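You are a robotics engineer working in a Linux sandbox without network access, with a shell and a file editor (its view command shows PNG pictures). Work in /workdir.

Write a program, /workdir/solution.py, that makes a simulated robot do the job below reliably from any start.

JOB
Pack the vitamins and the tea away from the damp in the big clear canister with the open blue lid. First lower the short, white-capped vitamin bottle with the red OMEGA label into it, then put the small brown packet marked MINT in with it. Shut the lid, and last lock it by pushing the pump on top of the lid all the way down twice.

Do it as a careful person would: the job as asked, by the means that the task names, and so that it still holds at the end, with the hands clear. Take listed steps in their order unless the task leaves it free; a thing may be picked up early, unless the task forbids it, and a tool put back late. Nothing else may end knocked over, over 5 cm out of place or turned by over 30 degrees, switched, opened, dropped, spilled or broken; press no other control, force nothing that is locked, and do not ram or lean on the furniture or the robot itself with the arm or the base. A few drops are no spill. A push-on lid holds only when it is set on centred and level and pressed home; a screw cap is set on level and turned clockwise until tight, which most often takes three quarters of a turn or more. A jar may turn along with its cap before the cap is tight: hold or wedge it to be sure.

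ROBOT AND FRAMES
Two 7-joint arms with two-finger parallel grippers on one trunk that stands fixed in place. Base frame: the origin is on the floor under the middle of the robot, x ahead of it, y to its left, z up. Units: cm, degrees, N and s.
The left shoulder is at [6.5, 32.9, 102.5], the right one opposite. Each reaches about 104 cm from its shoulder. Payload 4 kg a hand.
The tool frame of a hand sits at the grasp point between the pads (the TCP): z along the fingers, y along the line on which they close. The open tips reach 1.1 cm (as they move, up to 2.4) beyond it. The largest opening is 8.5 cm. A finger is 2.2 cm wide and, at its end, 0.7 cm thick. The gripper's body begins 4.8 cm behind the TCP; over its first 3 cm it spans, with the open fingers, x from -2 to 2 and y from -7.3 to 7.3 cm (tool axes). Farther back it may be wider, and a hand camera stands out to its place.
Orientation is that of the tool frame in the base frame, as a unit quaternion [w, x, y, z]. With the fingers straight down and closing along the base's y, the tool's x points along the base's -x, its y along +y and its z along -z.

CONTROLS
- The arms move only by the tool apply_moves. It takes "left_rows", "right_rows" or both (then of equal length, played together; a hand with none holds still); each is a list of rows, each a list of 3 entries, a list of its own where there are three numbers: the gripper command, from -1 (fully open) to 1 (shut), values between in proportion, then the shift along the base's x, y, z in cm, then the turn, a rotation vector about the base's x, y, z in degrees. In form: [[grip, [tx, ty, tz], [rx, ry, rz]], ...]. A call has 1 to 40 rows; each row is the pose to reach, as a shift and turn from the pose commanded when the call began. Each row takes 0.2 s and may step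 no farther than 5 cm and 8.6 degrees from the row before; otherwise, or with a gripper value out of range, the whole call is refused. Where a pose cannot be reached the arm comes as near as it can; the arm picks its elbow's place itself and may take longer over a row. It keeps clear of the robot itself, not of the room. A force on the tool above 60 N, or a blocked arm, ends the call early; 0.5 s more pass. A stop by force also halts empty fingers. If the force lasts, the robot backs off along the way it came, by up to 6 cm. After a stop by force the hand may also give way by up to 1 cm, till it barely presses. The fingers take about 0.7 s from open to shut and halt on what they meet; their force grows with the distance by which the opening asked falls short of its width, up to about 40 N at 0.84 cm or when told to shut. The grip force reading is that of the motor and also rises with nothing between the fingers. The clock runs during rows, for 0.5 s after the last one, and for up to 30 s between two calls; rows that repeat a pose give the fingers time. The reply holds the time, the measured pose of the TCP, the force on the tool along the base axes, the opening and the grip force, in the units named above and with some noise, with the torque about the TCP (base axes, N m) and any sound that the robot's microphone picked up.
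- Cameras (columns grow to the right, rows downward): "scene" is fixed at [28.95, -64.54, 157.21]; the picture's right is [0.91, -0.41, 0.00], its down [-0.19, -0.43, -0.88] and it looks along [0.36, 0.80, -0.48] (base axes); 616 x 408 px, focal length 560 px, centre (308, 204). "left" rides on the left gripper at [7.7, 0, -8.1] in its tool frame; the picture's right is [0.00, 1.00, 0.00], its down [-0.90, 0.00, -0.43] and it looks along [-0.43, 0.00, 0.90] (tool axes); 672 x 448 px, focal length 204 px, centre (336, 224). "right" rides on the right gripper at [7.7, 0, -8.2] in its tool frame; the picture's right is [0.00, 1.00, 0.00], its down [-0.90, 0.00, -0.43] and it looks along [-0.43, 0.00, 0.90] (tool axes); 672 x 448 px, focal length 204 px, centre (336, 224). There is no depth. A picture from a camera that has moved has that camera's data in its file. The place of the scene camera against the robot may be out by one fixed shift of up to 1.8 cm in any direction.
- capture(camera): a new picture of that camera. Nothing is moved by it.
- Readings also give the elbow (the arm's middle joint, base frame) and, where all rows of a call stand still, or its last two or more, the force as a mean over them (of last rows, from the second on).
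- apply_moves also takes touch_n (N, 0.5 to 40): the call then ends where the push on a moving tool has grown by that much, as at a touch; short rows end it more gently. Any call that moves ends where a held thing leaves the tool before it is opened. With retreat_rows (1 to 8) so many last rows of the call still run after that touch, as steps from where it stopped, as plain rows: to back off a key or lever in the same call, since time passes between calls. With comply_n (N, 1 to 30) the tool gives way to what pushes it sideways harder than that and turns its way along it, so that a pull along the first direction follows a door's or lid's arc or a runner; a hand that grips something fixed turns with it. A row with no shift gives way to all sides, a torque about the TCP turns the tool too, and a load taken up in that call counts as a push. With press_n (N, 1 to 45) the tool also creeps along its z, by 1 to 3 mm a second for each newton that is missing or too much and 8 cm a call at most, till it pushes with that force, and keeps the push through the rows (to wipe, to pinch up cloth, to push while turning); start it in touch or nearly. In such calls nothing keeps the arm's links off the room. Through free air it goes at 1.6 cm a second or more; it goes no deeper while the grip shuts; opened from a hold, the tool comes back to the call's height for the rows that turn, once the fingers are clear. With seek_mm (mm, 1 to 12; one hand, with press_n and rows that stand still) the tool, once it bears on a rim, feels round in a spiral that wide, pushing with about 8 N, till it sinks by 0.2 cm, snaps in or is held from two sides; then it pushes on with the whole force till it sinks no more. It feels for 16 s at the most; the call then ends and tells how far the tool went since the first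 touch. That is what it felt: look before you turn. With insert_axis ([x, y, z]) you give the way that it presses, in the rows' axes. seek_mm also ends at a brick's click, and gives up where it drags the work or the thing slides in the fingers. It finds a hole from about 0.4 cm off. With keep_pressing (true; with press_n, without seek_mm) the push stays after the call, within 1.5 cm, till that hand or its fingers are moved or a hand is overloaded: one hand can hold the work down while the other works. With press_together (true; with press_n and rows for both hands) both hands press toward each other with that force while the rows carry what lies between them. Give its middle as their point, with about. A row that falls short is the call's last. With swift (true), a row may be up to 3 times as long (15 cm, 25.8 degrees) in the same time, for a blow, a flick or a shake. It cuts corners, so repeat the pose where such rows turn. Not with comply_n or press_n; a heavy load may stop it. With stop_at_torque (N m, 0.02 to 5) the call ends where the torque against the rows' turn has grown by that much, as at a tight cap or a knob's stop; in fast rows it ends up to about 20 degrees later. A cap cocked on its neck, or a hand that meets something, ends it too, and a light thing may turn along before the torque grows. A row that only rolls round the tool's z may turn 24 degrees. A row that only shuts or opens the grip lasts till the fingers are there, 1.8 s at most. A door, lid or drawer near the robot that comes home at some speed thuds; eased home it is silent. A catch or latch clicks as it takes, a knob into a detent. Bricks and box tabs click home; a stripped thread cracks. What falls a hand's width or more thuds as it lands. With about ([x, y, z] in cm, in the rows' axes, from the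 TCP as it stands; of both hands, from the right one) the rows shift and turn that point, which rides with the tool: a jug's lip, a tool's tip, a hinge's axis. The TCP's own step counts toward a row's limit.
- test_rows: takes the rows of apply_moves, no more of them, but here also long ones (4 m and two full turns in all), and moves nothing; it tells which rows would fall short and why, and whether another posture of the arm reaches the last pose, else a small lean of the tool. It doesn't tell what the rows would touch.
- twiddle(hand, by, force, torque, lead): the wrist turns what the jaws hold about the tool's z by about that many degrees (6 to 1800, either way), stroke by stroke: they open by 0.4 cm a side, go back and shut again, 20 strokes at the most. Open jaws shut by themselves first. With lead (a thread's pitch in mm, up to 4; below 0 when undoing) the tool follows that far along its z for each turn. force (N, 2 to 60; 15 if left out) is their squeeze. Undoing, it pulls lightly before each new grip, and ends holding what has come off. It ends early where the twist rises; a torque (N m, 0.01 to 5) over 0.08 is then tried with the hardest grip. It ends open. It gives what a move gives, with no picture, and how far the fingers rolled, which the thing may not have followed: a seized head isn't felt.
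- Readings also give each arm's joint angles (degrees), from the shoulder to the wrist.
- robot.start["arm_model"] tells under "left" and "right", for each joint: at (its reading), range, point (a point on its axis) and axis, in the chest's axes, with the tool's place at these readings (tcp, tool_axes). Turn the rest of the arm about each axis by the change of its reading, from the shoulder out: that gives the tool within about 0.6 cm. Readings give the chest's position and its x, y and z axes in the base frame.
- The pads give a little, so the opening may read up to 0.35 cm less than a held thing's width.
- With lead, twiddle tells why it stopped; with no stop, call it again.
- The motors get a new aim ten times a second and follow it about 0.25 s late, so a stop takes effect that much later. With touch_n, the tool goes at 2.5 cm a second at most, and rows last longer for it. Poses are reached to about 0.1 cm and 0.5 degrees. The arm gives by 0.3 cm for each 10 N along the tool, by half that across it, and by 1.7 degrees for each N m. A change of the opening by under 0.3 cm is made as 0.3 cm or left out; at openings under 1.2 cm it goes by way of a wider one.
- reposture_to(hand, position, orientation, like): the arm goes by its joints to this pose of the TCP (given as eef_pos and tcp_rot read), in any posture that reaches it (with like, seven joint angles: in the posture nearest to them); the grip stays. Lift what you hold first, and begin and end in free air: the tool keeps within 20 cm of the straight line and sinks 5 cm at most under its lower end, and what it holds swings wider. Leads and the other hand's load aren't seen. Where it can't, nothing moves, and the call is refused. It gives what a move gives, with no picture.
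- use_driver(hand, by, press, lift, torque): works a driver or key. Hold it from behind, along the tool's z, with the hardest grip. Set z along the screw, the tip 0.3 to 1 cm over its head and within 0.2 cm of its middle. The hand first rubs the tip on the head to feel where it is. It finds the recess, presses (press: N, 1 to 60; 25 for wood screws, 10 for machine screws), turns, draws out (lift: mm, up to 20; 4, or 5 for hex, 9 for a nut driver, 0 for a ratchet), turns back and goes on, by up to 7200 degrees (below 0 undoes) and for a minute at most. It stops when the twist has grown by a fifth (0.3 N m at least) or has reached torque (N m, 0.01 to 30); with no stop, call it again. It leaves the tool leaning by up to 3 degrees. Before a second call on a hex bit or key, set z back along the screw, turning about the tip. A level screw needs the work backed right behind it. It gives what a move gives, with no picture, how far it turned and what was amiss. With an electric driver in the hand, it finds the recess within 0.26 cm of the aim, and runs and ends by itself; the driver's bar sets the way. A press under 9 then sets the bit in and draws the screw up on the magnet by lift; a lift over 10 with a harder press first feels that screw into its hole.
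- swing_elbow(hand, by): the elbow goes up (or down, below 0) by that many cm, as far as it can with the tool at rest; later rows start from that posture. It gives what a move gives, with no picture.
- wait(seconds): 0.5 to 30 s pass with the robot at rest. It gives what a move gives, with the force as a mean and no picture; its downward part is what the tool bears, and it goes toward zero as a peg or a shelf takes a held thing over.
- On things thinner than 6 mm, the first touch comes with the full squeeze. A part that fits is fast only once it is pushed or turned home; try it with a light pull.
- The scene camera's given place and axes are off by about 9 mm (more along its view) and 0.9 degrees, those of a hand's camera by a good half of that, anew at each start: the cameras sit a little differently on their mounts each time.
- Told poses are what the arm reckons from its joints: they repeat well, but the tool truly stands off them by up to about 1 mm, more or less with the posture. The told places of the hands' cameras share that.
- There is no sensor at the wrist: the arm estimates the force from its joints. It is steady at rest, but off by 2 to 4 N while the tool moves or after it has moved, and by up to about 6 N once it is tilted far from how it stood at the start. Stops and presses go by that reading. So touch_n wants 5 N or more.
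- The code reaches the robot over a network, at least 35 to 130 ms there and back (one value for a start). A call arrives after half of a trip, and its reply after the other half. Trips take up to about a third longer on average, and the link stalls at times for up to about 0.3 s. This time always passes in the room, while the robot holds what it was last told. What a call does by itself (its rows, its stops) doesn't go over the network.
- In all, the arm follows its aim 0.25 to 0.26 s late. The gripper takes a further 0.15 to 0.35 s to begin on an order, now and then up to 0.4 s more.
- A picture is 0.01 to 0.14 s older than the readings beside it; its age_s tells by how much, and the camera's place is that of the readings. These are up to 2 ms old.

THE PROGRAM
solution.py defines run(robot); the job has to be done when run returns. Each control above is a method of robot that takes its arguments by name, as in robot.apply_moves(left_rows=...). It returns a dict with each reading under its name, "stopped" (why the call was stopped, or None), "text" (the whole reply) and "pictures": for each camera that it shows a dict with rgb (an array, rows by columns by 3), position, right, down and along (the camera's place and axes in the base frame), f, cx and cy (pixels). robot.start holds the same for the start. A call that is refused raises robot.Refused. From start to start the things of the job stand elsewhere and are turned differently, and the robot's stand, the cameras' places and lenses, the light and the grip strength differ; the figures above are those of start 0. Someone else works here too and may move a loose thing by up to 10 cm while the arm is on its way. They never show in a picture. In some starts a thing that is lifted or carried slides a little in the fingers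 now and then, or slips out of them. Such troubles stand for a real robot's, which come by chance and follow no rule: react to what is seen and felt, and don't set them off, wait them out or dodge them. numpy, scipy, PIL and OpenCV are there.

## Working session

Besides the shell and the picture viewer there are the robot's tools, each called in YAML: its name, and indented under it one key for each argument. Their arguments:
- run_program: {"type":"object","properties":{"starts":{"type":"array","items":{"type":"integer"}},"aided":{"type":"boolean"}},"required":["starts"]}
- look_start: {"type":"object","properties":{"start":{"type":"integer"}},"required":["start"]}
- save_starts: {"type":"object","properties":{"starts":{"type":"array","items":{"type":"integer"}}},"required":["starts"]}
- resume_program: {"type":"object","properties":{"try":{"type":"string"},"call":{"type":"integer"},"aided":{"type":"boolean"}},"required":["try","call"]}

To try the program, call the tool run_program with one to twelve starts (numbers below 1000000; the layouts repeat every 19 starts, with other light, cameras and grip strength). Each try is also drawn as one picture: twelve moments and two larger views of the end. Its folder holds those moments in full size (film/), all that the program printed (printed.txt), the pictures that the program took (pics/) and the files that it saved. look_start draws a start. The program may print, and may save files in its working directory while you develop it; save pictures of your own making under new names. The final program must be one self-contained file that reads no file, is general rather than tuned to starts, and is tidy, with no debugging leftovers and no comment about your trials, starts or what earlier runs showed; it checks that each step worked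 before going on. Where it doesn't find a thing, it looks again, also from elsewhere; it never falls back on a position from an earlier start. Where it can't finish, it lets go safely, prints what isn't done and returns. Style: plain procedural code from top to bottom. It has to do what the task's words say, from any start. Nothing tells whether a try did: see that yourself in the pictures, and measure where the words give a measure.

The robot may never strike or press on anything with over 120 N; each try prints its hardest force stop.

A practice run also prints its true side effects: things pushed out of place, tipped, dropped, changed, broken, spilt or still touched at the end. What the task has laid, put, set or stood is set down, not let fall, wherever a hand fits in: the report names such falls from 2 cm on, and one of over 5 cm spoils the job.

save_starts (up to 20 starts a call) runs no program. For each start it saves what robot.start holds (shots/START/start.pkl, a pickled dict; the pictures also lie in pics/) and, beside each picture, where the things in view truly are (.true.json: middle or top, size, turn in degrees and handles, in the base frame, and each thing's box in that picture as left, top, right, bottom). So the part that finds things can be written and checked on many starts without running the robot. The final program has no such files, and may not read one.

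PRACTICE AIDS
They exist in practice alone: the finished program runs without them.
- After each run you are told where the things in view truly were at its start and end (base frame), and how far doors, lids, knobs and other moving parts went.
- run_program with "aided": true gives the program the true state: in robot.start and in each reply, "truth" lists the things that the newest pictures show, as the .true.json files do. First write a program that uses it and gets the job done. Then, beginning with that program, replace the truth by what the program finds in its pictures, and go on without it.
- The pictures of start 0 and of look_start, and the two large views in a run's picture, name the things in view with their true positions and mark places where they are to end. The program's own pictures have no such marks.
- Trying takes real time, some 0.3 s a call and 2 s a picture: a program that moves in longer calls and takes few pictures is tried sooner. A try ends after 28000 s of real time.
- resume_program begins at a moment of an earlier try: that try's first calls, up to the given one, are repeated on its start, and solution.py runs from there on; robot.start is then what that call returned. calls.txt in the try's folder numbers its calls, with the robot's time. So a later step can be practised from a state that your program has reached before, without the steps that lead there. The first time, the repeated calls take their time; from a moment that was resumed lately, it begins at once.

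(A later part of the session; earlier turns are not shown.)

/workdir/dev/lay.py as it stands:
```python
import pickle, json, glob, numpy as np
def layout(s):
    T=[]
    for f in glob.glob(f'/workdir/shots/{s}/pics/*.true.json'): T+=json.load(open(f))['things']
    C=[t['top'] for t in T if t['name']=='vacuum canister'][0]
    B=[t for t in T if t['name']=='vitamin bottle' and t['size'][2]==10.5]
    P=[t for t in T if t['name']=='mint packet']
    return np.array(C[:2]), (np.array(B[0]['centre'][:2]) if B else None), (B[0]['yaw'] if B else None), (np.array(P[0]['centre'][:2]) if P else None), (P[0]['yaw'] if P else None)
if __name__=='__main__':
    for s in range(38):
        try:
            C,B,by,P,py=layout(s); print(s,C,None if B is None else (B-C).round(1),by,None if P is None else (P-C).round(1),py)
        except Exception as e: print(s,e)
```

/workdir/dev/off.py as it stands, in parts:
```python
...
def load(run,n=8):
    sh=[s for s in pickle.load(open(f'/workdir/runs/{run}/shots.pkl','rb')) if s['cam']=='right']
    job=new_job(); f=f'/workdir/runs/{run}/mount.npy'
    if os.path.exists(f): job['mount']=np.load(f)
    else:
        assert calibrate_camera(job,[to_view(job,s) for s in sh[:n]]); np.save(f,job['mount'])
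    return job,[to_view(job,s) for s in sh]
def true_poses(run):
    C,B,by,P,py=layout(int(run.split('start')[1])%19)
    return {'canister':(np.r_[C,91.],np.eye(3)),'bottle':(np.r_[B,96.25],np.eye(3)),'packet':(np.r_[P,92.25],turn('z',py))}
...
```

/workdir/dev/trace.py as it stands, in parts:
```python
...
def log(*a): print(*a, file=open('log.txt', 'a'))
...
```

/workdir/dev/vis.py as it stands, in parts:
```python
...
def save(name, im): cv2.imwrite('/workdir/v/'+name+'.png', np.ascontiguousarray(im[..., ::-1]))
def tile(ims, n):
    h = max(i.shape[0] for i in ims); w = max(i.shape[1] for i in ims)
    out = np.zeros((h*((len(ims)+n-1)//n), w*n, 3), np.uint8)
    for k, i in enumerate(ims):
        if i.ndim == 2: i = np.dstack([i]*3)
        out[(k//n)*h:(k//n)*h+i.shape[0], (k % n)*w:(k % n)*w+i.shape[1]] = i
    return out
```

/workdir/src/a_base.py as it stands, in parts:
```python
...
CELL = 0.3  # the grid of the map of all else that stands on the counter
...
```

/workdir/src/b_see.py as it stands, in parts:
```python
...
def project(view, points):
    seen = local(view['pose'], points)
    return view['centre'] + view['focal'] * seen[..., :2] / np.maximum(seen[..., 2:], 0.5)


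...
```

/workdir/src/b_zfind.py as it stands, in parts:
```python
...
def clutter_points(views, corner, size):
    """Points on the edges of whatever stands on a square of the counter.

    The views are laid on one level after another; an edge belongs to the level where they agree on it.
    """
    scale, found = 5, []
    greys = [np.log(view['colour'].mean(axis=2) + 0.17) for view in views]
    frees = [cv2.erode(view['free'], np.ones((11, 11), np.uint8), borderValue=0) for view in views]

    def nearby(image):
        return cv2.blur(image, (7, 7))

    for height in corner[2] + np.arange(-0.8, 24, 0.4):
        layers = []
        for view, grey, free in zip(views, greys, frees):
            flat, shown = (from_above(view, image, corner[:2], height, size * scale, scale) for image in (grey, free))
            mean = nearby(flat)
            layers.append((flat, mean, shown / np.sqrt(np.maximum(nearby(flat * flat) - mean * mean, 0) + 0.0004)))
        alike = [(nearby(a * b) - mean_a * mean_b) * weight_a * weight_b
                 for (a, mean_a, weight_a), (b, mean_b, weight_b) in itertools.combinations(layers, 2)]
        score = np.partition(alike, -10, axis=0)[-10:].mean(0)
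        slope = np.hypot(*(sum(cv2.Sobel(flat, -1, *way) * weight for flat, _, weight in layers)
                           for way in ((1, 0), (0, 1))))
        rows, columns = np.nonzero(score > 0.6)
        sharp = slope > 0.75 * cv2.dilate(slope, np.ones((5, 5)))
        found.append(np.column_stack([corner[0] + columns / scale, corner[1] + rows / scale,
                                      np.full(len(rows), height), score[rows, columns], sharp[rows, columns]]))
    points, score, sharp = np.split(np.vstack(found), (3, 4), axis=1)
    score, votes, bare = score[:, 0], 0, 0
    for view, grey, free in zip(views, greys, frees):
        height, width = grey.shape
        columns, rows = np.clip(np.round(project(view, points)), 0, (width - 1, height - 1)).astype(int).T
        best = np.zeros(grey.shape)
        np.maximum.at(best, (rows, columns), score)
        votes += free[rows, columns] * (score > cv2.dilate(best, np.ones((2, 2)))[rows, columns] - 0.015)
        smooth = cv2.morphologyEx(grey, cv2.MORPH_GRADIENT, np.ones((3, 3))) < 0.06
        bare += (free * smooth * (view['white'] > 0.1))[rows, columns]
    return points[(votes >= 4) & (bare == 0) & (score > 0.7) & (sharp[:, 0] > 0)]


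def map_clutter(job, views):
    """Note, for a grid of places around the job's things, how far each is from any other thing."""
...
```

```bash
cd /workdir; cat > dev/lg.sh <<'E'
#!/bin/bash
# brief log
grep -v -e 'plan_route 0.[0-9]s [0-9]' -e '/travel done' -e ' swing' -e '  picture' -e 'park_arms' runs/$1/log.txt | sed 's/np.float64//g; s/stopped in row//; s/(right hand): the force on the tool changed.*//' | cut -c1-${2:-170}
E
chmod +x dev/lg.sh; dev/lg.sh 013_start57 | head -30; echo; dev/lg.sh 013_start58; echo; dev/lg.sh 013_start67 | grep -e survey -e choose -e load -e inside -e still -e pick_up.0 -e lower_in.[0-9] -e 'lid '
```

```text
    fit_canister 0.0s (([64.65, -2.57, 91.32], -2, 1.0), (100.2), array([0.95]))
    fit_canister 0.0s (([64.65, -2.63, 91.32], -2, 1.0), (100.3), array([0.95]))
    fit_canister 0.0s (([64.66, -2.65, 91.31], -2, 1.0), (100.3), array([0.95]))
    fit_canister 0.0s (([64.63, -2.66, 91.32], -2, 1.0), (100.3), array([0.95]))
    fit_canister 0.0s (([64.64, -2.69, 91.32], -2, 1.0), (100.3), array([0.95]))
    fit_canister 0.1s (([64.42, -2.91, 90.84], 0, 1.0), (99.4), array([0.96, 0.95, 0.99, 0.98, 0.97, 0.95, 1.  ]))
    bottle [76.61 20.94 96.15] 0.75 0.65 [0.71 0.86 0.91 0.89 0.81 0.69 0.73]
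    packet [65.21 10.17 92.07] 0.65 0.7 [1.   0.96 1.   0.96 0.82 0.88 1.  ]
    bottle [76.62 20.95 96.14] 0.75 0.62 [0.73 0.86 0.91 0.88 0.81 0.69 0.71 0.8  0.77 0.88 0.74 0.88 0.9 ]
    packet [65.22 10.19 92.05] 0.74 0.81 [1.   0.96 1.   0.96 0.83 0.9  1.   0.94 0.96 0.98 1.   1.   0.75]
    survey 9.8s [([64.42, -2.91, 90.84], 0, 1.0), ([76.62, 20.95, 96.14], -9, 1.0), ([65.22, 10.19, 92.05], -18, 1.0), (99.4), array([-0.04,  0.27,  0.35, -0.14,  0.12, -
    choose_grip 0.0s None
    pick_up 0.0s False
    fit_canister 0.0s (([64.58, -2.75, 90.82], -1, 1.0), (99.8), array([0.93]))
    fit_canister 0.0s (([64.57, -2.75, 90.82], -1, 1.0), (99.8), array([0.92]))
    fit_canister 0.0s (([64.59, -2.8, 90.82], -1, 1.0), (99.8), array([0.94]))
    fit_canister 0.0s (([64.59, -2.88, 90.82], 0, 1.0), (99.8), array([0.94]))
    fit_canister 0.0s (([64.58, -2.91, 90.82], 0, 1.0), (99.9), array([0.95]))
    fit_canister 0.1s (([64.39, -2.96, 90.86], 0, 1.0), (99.7), array([0.96, 0.96, 0.98, 0.95, 1.  , 0.94, 0.99]))
    bottle [76.62 20.94 96.16] 0.75 0.64 [0.69 0.79 0.87 0.84 0.89 0.7  0.74]
    packet [65.2  10.16 92.09] 0.64 0.7 [1.   0.96 1.   1.   0.82 0.95 1.  ]
    bottle [76.61 20.96 96.14] 0.75 0.6 [0.71 0.8  0.88 0.83 0.88 0.72 0.72 0.84 0.74 0.92 0.69 0.92 0.93]
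    packet [65.21 10.19 92.05] 0.74 0.8 [1.   0.96 1.   1.   0.82 0.95 1.   0.95 0.94 0.97 1.   1.   0.73]
    survey 7.6s [([64.39, -2.96, 90.86], 0, 1.0), ([76.61, 20.96, 96.14], -10, 1.0), ([65.21, 10.19, 92.05], 161, 1.0), (99.7), array([-0.04,  0.27,  0.35, -0.14,  0.12, 
    choose_grip 0.0s None
    pick_up 0.0s False
    fit_canister 0.0s (([64.58, -2.6, 90.8], -2, 1.0), (99.8), array([0.94]))
    fit_canister 0.0s (([64.58, -2.62, 90.8], -1, 1.0), (99.8), array([0.95]))
    fit_canister 0.0s (([64.59, -2.66, 90.8], -1, 1.0), (99.9), array([0.94]))
    fit_canister 0.0s (([64.6, -2.69, 90.79], -1, 1.0), (99.9), array([0.95]))

    fit_canister 0.0s (([64.3, -8.27, 90.64], -2, 1.0), (99.4), array([0.98]))
    fit_canister 0.0s (([64.3, -8.31, 90.64], -2, 1.0), (99.4), array([0.97]))
    fit_canister 0.0s (([64.3, -8.41, 90.63], -1, 1.0), (99.4), array([0.97]))
    fit_canister 0.0s (([64.3, -8.39, 90.63], -1, 1.0), (99.4), array([0.96]))
    fit_canister 0.0s (([64.3, -8.4, 90.63], -1, 1.0), (99.4), array([0.96]))
    fit_canister 0.1s (([64.47, -8.11, 91.11], 0, 1.0), (99.9), array([0.97, 0.95, 0.99, 1.  , 0.98, 0.95, 1.  ]))
    bottle [78.72 12.04 96.35] 0.81 0.75 [0.91 0.91 0.93 0.9  0.91 0.95 0.83]
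    packet [63.45  4.85 92.29] 0.7 0.68 [0.96 0.82 0.96 0.98 0.97 0.95 0.85]
    bottle [78.77 12.08 96.31] 0.82 0.72 [0.93 0.86 0.89 0.88 0.9  0.92 0.88 0.86 1.   0.88 0.8  0.85]
    packet [63.44  4.87 92.28] 0.79 0.77 [0.98 0.82 0.96 0.98 0.98 0.92 0.85 1.   0.91 0.86 1.   0.98]
    survey 8.9s [([64.47, -8.11, 91.11], 0, 1.0), ([78.77, 12.08, 96.31], -6, 1.0), ([63.44, 4.87, 92.28], 74, 1.0), (99.9), array([-0.38, -0.73, -0.3 , -0.38,  0.19, -0.
    choose_grip 0.1s ('bottle', 'y20 t35', 35, 'room 0.81')
    still_there 0.0s ('bottle', True, ([78.77, 12.11, 96.29], -23, 1.0))
  61.3 pick_up done 5 [ 75.1   10.77 106.09] y20 t35 err 0.05 F [0.0, -0.9, 0.3] w 6.05 0.0 q [ 38  52   9  32   1  62 -15]   
  64.7 pick_up done 14 [ 78.52  12.06 100.82] y20 t35 err 0.06 F [0.4, 0.2, -1.1] w 6.05 0.2 q [ 37  61   9  23   0  62 -15]   
  66.3 pick_up/set_fingers done 3 [ 78.51  12.08 100.78] y20 t35 err 0.05 F [0.0, 0.5, -0.4] w 4.72 34.4 q [ 37  61   9  23   0  62 -15]   
  67.7 pick_up done 4 [ 78.52  12.09 102.23] y20 t35 err 0.05 F [1.0, 0.1, -0.4] w 4.72 34.1 q [ 36  62   9  19   0  66 -14]   
    pick_up 0.3s True
    load [-0.05  0.14 -0.9 ] [1.]
    fit_canister 0.0s (([64.46, -8.1, 91.11], 0, 1.0), (99.9), array([0.98]))
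  75.4 lower_in done 2 [ 63.81  -4.53 113.88] y100 t35 err 0.05 F [0.6, 0.5, -0.7] w 4.72 34.2 q [  6  51 -22  23 -18 102  76]   
  81.8 lower_in touch 29 [ 63.86  -4.49 101.16] y100 t35 err 0.63 F [-0.3, 0.4, 1.3] w 4.68 33.5 q [  1  49 -23  51 -18  78  87]  29 
  83.4 lower_in/set_fingers done 3 [ 63.87  -4.49 101.16] y100 t35 err 0.01 F [-0.3, 0.5, 1.0] w 5.4 0.1 q [  1  49 -23  51 -18  78  87]   
  87.3 lower_in done 16 [ 63.83  -4.51 113.88] y100 t35 err 0.05 F [0.1, 0.5, 0.4] w 5.4 0.0 q [  6  51 -23  22 -17 102  76]   
    lower_in 0.2s True
    still_there 0.0s ('bottle', True, ([63.77, -4.18, 96.68], 81, 1.0))
    fit_canister 0.0s (([64.44, -8.09, 91.11], 0, 1.0), (99.8), array([0.98]))
    inside bottle 0.0 True True
    choose_grip 1.5s ('packet', 'y-16 t40', (0, 40, -1, 0), 'room 1.39')
    still_there 0.0s ('packet', True, ([63.54, 4.86, 92.28], 74, 1.0))
  97.3 pick_up done 5 [57.9   6.47 98.52] y-17 t40 err 0.12 F [-0.8, 1.6, -0.3] w 7.2 0.1 q [ 69  41  28  75  23  52 -78]   
 100.7 pick_up done 14 [61.83  5.32 93.67] y-17 t40 err 0.08 F [-1.3, 1.3, 0.6] w 7.2 0.0 q [ 64  46  27  74  23  46 -78]   
 102.3 pick_up/set_fingers done 3 [61.83  5.33 93.74] y-17 t40 err 0.07 F [-1.5, 1.2, 1.8] w 5.88 34.4 q [ 64  46  27  74  23  46 -78]   
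 103.7 pick_up done 4 [61.9   5.37 95.19] y-17 t40 err 0.09 F [-0.1, 0.8, -0.1] w 5.88 33.7 q [ 64  45  27  73  23  48 -77]   
    pick_up 1.7s True
    load [ 0.19  0.11 -1.78] [1.]
    fit_canister 0.0s (([64.45, -8.15, 91.1], 0, 1.0), (99.8), array([0.96]))
 110.6 lower_in done 2 [ 64.66  -9.37 108.58] y-81 t7 err 0.06 F [0.5, 0.7, -1.1] w 5.88 33.7 q [ 31  47  24  30 -12 100 -99]   
 116.4 lower_in done 26 [64.71 -9.49 96.18] y-81 t6 err 0.11 F [0.1, -0.3, -1.0] w 5.88 33.5 q [ 32  51  23  44 -12  88 -98]   
 118.0 lower_in/set_fingers done 3 [64.75 -9.47 96.14] y-81 t6 err 0.06 F [2.1, 1.2, -1.7] w 6.51 0.2 q [ 32  52  23  43 -12  89 -98]   
 121.8 lower_in done 16 [ 64.67  -9.43 108.67] y-81 t8 err 0.06 F [1.0, 0.3, -1.3] w 6.55 0.2 q [ 31  46  24  31 -12  99 -98]   
    lower_in 0.5s True
    still_there 0.0s ('packet', True, ([64.83, -9.89, 94.08], 7, 0.83))
    fit_canister 0.0s (([64.4, -8.13, 91.11], -1, 1.0), (99.8), array([0.94]))
    inside packet 16.636085047360055 True True
    fit_canister 0.0s (([64.61, -8.03, 91.06], 1, 1.0), (100.0), array([0.89]))
    lid True
 130.8 shut_lid done 17 [ 75.18  -9.56 120.62] y161 t90 err 0.05 F [-2.2, -0.6, 0.6] w 3.04 0.0 q [ -7  45  -3  67 -94  76 -77]   
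 144.4 shut_lid done 62 [ 54.6   -9.62 102.75] y-20 t90 err 0.08 F [-1.7, 0.3, 1.8] w 3.04 0.0 q [  -9   44    0  119 -100   87   74]   
 147.0 shut_lid done 10 [ 51.85 -17.24 102.63] y-20 t90 err 0.10 F [-2.1, -0.1, 0.9] w 3.04 0.0 q [-18  44   4 120 -90  93  75]   
    plan_route 0.0s None
 152.2 pump done 21 [ 64.63  -7.98 114.42] y35 t18 err 0.08 F [-1.7, 0.5, 0.4] w 0.0 27.4 q [ 28  34  18  44 -16  86  19]   
 155.6 pump done 14 [ 64.51  -7.92 110.43] y35 t18 err 0.45 F [-3.8, 0.1, 4.0] w 0.0 26.8 q [ 30  33  19  54 -17  77  22]  ['heard: thud'] 
 156.6 pump done 2 [ 64.38  -7.91 110.33] y35 t19 err 0.42 F [-5.9, -0.1, 9.5] w 0.0 27.2 q [ 30  33  19  55 -17  76  22]   
 157.6 pump done 2 [ 64.36  -7.86 110.3 ] y36 t19 err 0.47 F [-8.6, 0.4, 14.8] w 0.0 27.8 q [ 30  33  19  56 -17  76  22]   
 160.4 pump done 11 [ 64.96  -8.13 116.19] y35 t17 err 1.36 F [0.9, 0.5, -1.1] w 0.0 27.1 q [ 27  36  19  37 -18  92  18]  ['heard: thud'] 
 161.6 pump done 3 [ 64.62  -7.94 114.58] y35 t18 err 0.10 F [0.2, 0.0, 0.3] w 0.0 27.1 q [ 28  35  19  43 -17  86  19]   
 165.0 pump done 14 [ 64.61  -8.   110.91] y35 t19 err 0.91 F [1.2, -1.5, 13.1] w 0.0 24.3 q [ 29  33  18  54 -16  77  21]   
 166.0 pump done 2 [ 64.6   -8.01 110.9 ] y35 t19 err 0.49 F [0.6, -1.7, 18.3] w 0.0 23.7 q [ 29  33  18  54 -16  77  21]   
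 167.0 pump done 2 [ 64.59  -8.01 110.89] y35 t19 err 0.49 F [0.2, -1.7, 24.1] w 0.0 23.7 q [ 29  32  18  55 -16  76  21]   
 169.6 pump done 10 [ 64.68  -8.01 115.54] y35 t17 err 1.96 F [0.8, 0.2, -0.4] w 0.0 27.3 q [ 27  36  18  38 -17  91  18]   
 171.2 pump done 5 [ 56.62 -11.95 123.63] y35 t18 err 0.14 F [0.3, 0.2, -0.2] w 0.0 27.3 q [ 30  23  21  45 -15  96  19]   

    survey 9.6s [([59.46, -12.83, 90.97], 0, 1.0), ([71.54, 10.02, 96.21], -9, 1.0), ([54.96, 2.48, 92.15], 95, 1.0), (99.6), array([ 0.47, -0.2 ,  0.56, -0.48,  0.08,  0
    choose_grip 0.2s ('bottle', 'y50 t25', 25, 'room 1.32')
    still_there 0.0s ('bottle', True, ([71.48, 10.09, 96.19], -34, 1.0))
    pick_up 0.3s True
    lower_in 0.1s False
    survey 7.2s [([59.47, -12.85, 90.93], 0, 1.0), ([71.53, 8.86, 96.17], -3, 1.0), ([54.96, 2.49, 92.12], 95, 1.0), (99.5), array([ 0.47, -0.2 ,  0.56, -0.48,  0.08,  0.
    choose_grip 0.1s ('bottle', 'y30 t25', 25, 'room 1.93')
    still_there 0.0s ('bottle', True, ([71.52, 8.87, 96.16], 5, 1.0))
    pick_up 0.2s True
    load [ 0.24  0.12 -5.03] [0.64]
    lower_in 0.2s True
    still_there 0.0s ('bottle', True, ([58.58, -8.67, 96.63], 60, 1.0))
    inside bottle 1.5266153088028676 True True
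    choose_grip 1.8s ('packet', 'y5 t20', (0, 20, -1, 0), 'room 1.45')
    still_there 0.0s ('packet', True, ([55.02, 2.52, 92.15], 95, 1.0))
    load [ 0.2   0.23 -1.95] [1.]
    lower_in 0.5s True
    still_there 0.0s ('packet', True, ([59.73, -15.13, 93.42], 12, 0.97))
    inside packet 19.125949445669725 True True
    lid True
 185.4 shut_lid done 17 [ 69.94 -14.3  120.37] y161 t90 err 0.12 F [-1.2, 0.8, 0.2] w 2.99 0.1 q [ -9  39   4  79 -96  84 -71]   
 198.9 shut_lid done 62 [ 49.63 -14.34 102.52] y-20 t90 err 0.03 F [-0.8, 1.5, 0.5] w 2.99 0.1 q [-12  43   8 126 -93  95  79]   
 201.5 shut_lid done 10 [ 46.96 -21.92 102.39] y-20 t90 err 0.07 F [-0.2, 1.7, 0.7] w 2.99 0.1 q [-22  44  12 125 -81 100  81]   
```

```bash
cd /workdir; grep -A6 -m1 'pick_up/set_fingers' runs/013_start67/log.txt | cut -c1-330; cat runs/013_start67/printed.txt; cd dev; cat > t7.py <<'E'
from off import *
OTH=((3.3,21.5,2.6,11),(-.5,26.5,1.9,13.5),(-3,33,1.7,14.5),(-4.3,38.5,1.7,13),(23.7,7,11.4,9.5))
def show_map(job,T):
    cor,D=job['clutter']; H=(D==0).sum(2); C=T['canister'][0]
    im=cv2.resize(np.ascontiguousarray((cv2.applyColorMap(np.uint8(H*3.1),cv2.COLORMAP_TURBO)[...,::-1]*(H>0)[...,None])[::-1,::-1]),None,fx=3,fy=3,interpolation=0)
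    n=len(im); f=lambda x,y:(int(n-((y-cor[1])/CELL+.5)*3),int(n-((x-cor[0])/CELL+.5)*3))
    for x,y,r,*_ in OTH+((0,0,7.5),(*(T['bottle'][0]-C)[:2],2.6),(*(T['packet'][0]-C)[:2],2.5)): cv2.circle(im,f(C[0]+x,C[1]+y),int(r*10),(255,255,255),1)
    return im[60:-60,60:-60]
def show_pts(P,T):
    C=T['canister'][0]; O=C+(-15,-12,0); P=P[P[:,2]>94]; P=P[np.argsort(P[:,2])]
    im=np.zeros((572,572,3),np.uint8); f=lambda x,y:(int(572-(y-O[1])*11),int(572-(x-O[0])*11))
    cm=cv2.applyColorMap(np.arange(256,dtype=np.uint8)[None],cv2.COLORMAP_TURBO)[0,:,::-1]
    for p in P: cv2.circle(im,f(*p[:2]),1,cm[min(255,int((p[2]-91)*10.5))].tolist(),-1)
    for x,y,r,*_ in OTH+((0,0,7.5),(*(T['bottle'][0]-C)[:2],2.6)): cv2.circle(im,f(C[0]+x,C[1]+y),int(r*11),(255,255,255),1)
    return im
def first_survey(V):
    n=next((k for k,v in enumerate(V) if not v['tag'].startswith('survey') or k and 'locate' in v['tag'] and 'locate' not in V[k-1]['tag']),len(V)); return V[:n]
if __name__=='__main__':
  ims=[]; ims2=[]
  for run in sys.argv[1:]:
    job,V=load(run,7); T=true_poses(run); V=first_survey(V)
    job.update(T); job['opening']=100; map_clutter(job,V); ims.append(show_map(job,T)); ims2.append(show_pts(clutter_points(V,T['canister'][0]+(-15,-12,0),52),T))
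  save('a',tile(ims2+ims,len(ims)))
  save('b',tile([cv2.resize(v['rgb'],None,fx=.7,fy=.7) for v in V],4))
E
python3 t7.py 013_start58 013_start67 013_start57
```

```text
  66.0 pick_up/set_fingers done 3 [ 71.37   9.97 100.8 ] y50 t25 err 0.08 F [-0.4, 0.4, 3.6] w 4.69 22.3 q [ 34  54  17  33 -25  71  26]   
  67.3 pick_up done 4 [ 71.34   9.96 102.19] y50 t25 err 0.11 F [-0.9, 0.3, 0.0] w 4.69 22.0 q [ 34  55  17  30 -24  73  25]   
    pick_up 0.3s True
    plan_route 0.1s 3
  68.8 lower_in/travel lost 24 [ 71.24   5.93 105.36] y50 t25 err 20.71 F [0.2, 1.0, 0.6] w 3.43 0.1 q [ 31  51  16  32 -25  76  29] stopped in row 5 (right hand): the held thing left the tool; the commanded pose is now the measured one  
    lower_in 0.1s False
    plan_route 0.0s 1
```

View /workdir/v/a.png

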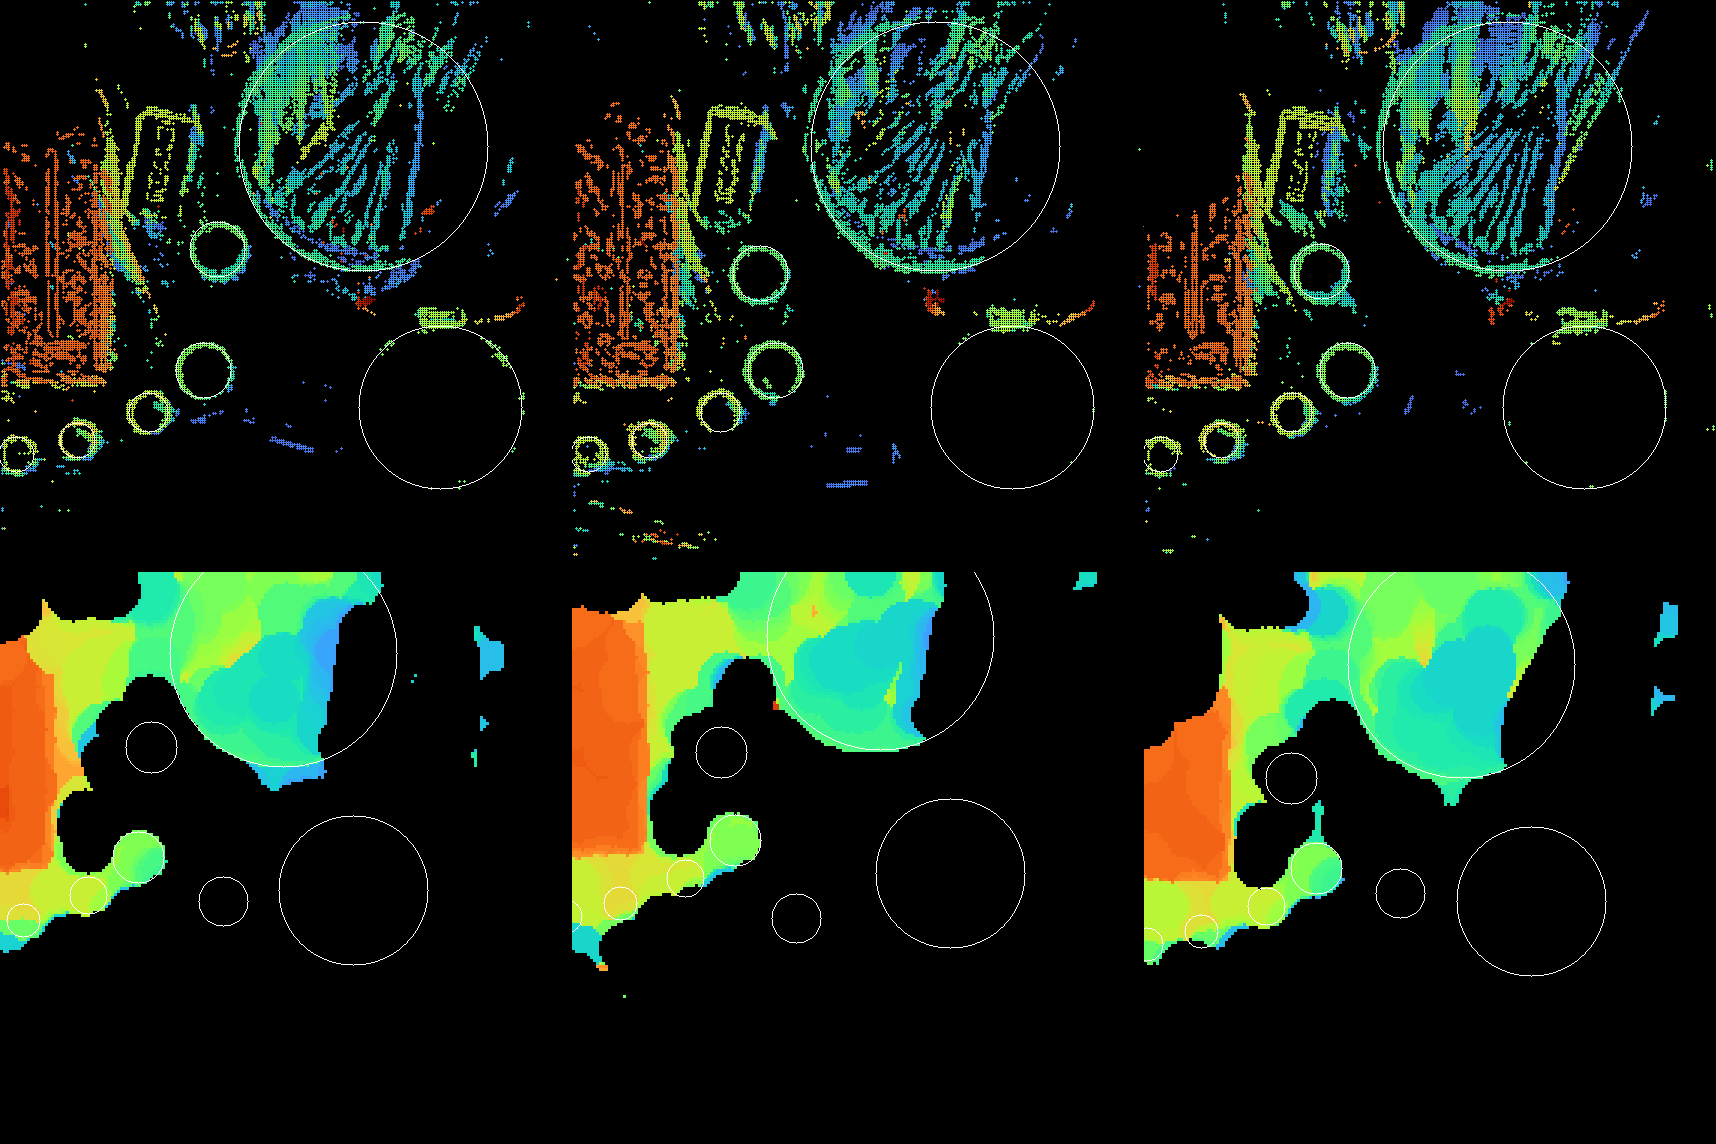

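View /workdir/v/b.png

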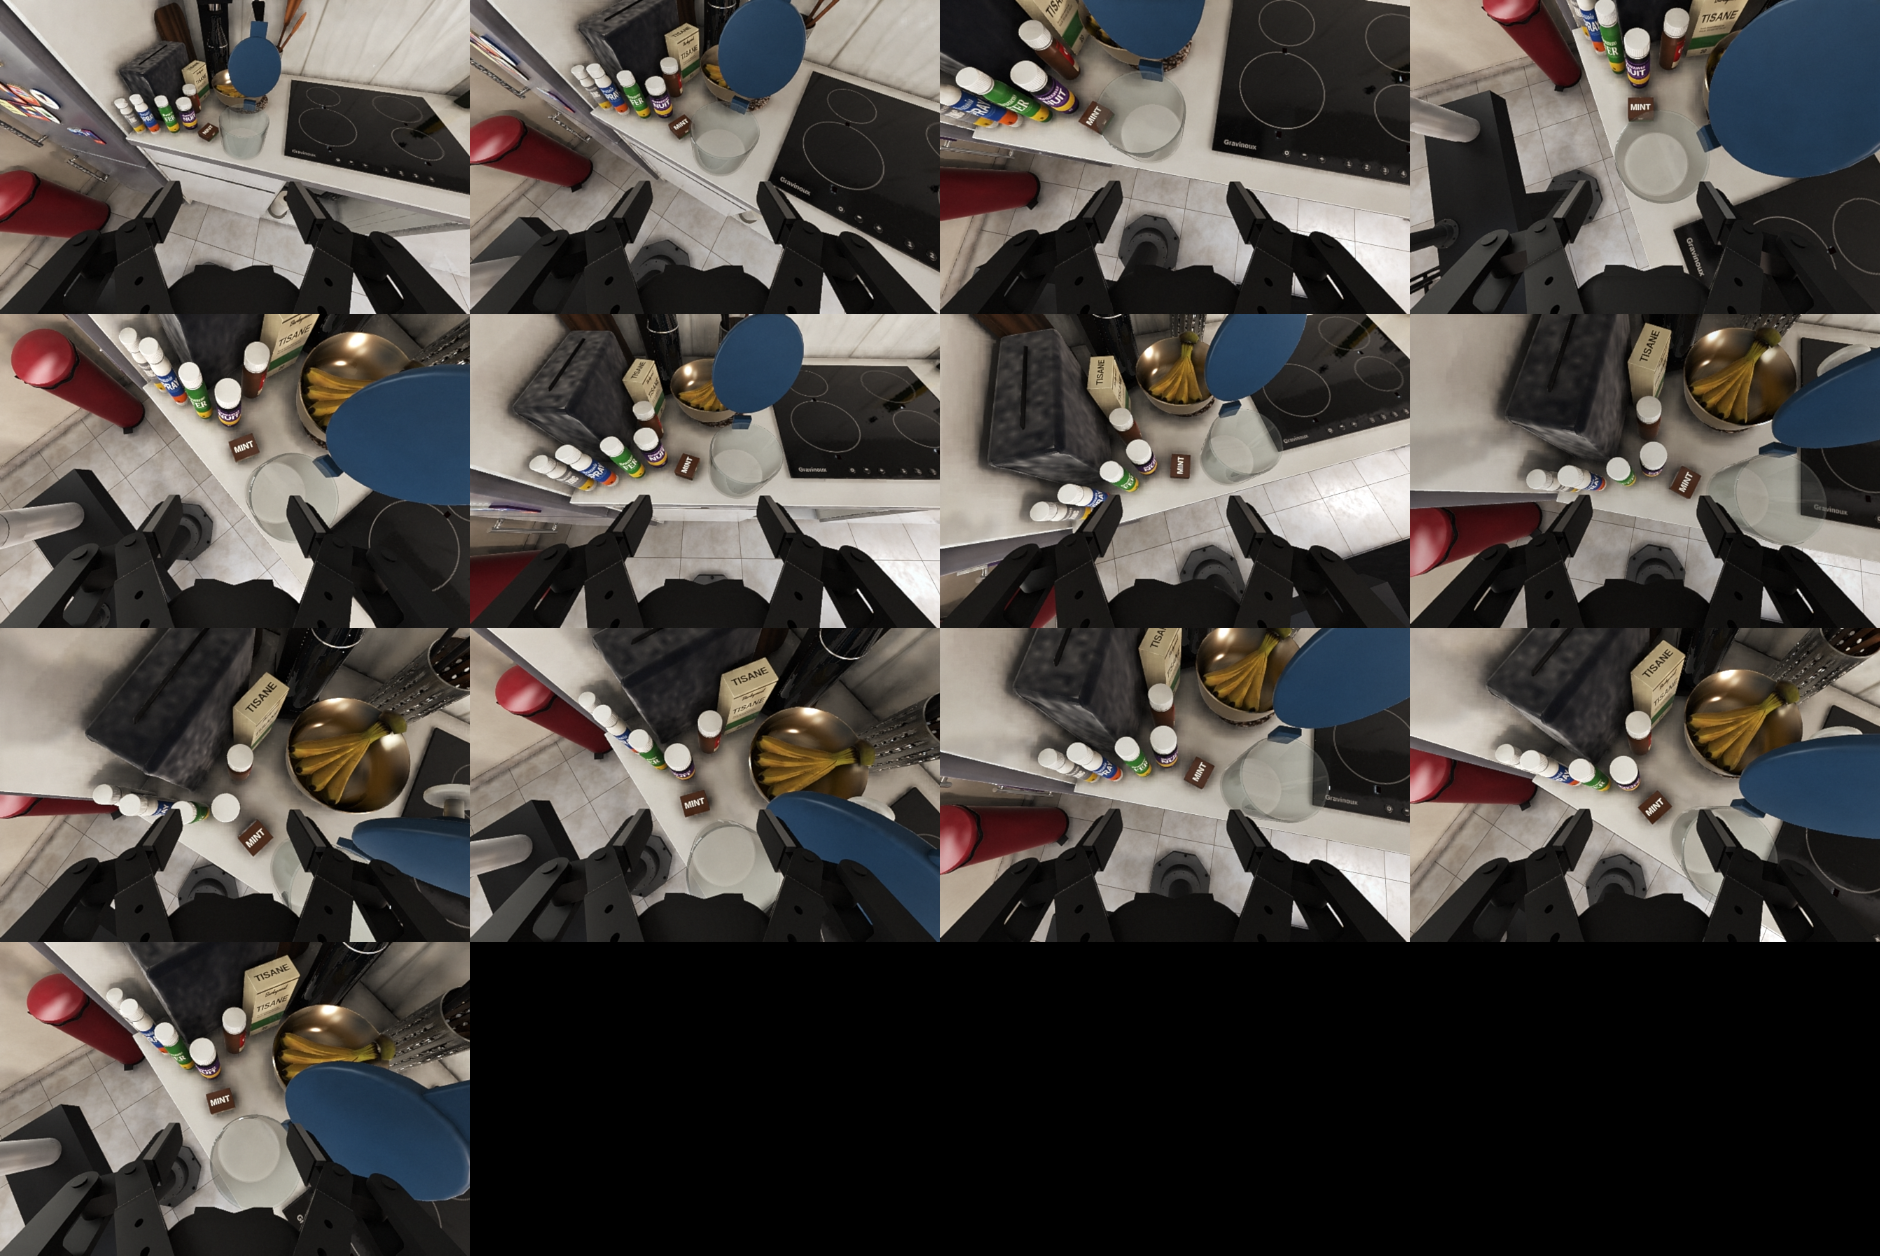

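```bash
cd /workdir; python3 - <<'E'
p='src/b_zfind.py'; s=open(p).read()
s=s.replace("score = np.partition(alike, -10, axis=0)[-10:].mean(0)","score = np.partition(alike, -enough, axis=0)[-enough:].mean(0)")
s=s.replace("    scale, found = 5, []\n","    scale, enough, found = 5, int(EN * len(views)), []\n")
s=s.replace("(view['white'] > 0.1))","(view['colour'].min(axis=2) > 0.75 * view['colour'].max(axis=2)) * (view['colour'].min(axis=2) > LV))").replace("(votes >= 4) & (bare == 0)","(votes >= VO) & (bare <= BA)")
open(p,'w').write(s)
E
cd dev; cat > t8.py <<'E'
from t7 import *
import off
ims=[]
D=[]
for run in ['013_start58','013_start67','013_start57']:
    job,V=load(run,7); D.append((first_survey(V),true_poses(run)))
for off.EN,off.LV,off.VO,off.BA in ((1.6,0.18,5,0),(2.2,0.18,6,1),(1.6,0.0,7,1)):
  for V,T in D: ims.append(show_pts(clutter_points(V,T['canister'][0]+(-15,-12,0),52),T))
save('a',tile(ims,3))
E
python3 t8.py
```

```text
(no output)
```

View /workdir/v/a.png

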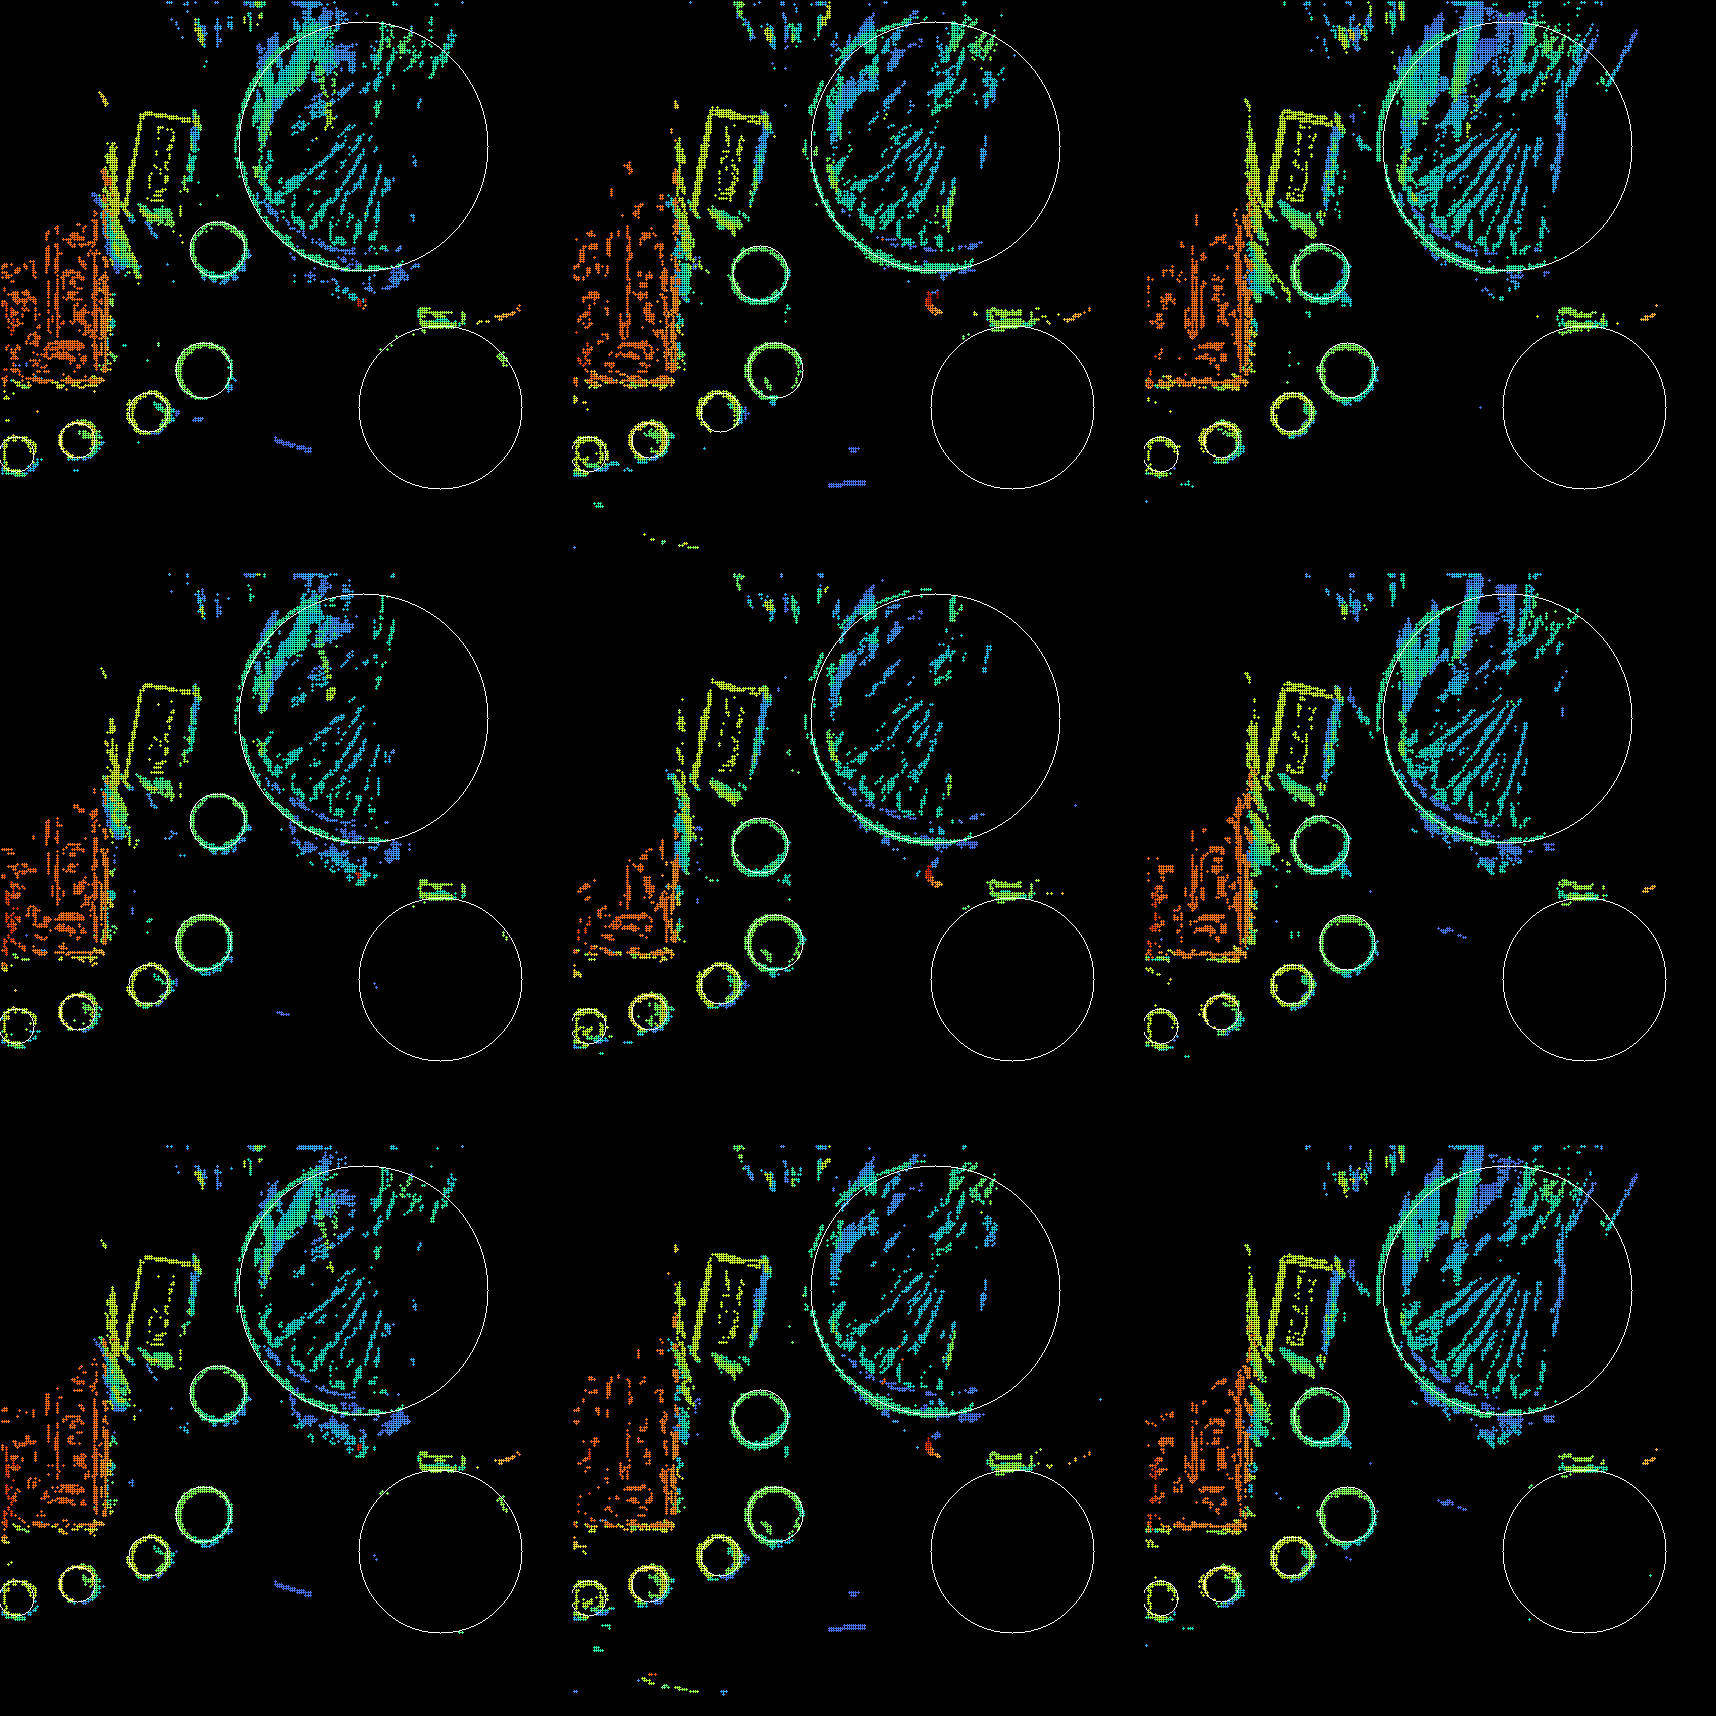

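```bash
cd /workdir/dev; cat > t8.py <<'E'
from t7 import *
import off
off.EN,off.LV,off.VO,off.BA=1.6,0.18,5,0
run='013_start57'; job,V=load(run,7); V=first_survey(V); T=true_poses(run); C=T['canister'][0]
P=clutter_points(V,C+(0,15,0),20)-C
F=P[(P[:,1]>26.9)&(P[:,1]<29.3)&(P[:,0]>9)&(P[:,0]<15)&(P[:,2]>5)]; print(len(F)); print(F[::25])
ims=[]
for v in V:
    c=project(v,C+(12,27,9)); k=3.5; im=cv2.warpAffine(np.uint8(255*np.clip(v['colour']/1.3,0,1)**0.6),np.array([[k,0,200-k*c[0]],[0,k,200-k*c[1]]]),(400,400),flags=cv2.INTER_CUBIC)
    for p in (project(v,F[::3]+C)-c)*k+200: cv2.circle(im,tuple(np.int32(p).tolist()),1,(0,255,0),-1)
    ims.append(im)
save('a',tile(ims,5))
E
python3 t8.py
```

```text
186
[[11.  29.2  6. ]
 [11.  28.8  8.4]
 [11.4 29.2  8.8]
 [11.8 29.2  9.6]
 [11.4 29.2 10. ]
 [12.6 29.2 10.4]
 [11.6 27.8 11.6]
 [10.8 27.2 12.4]]
```

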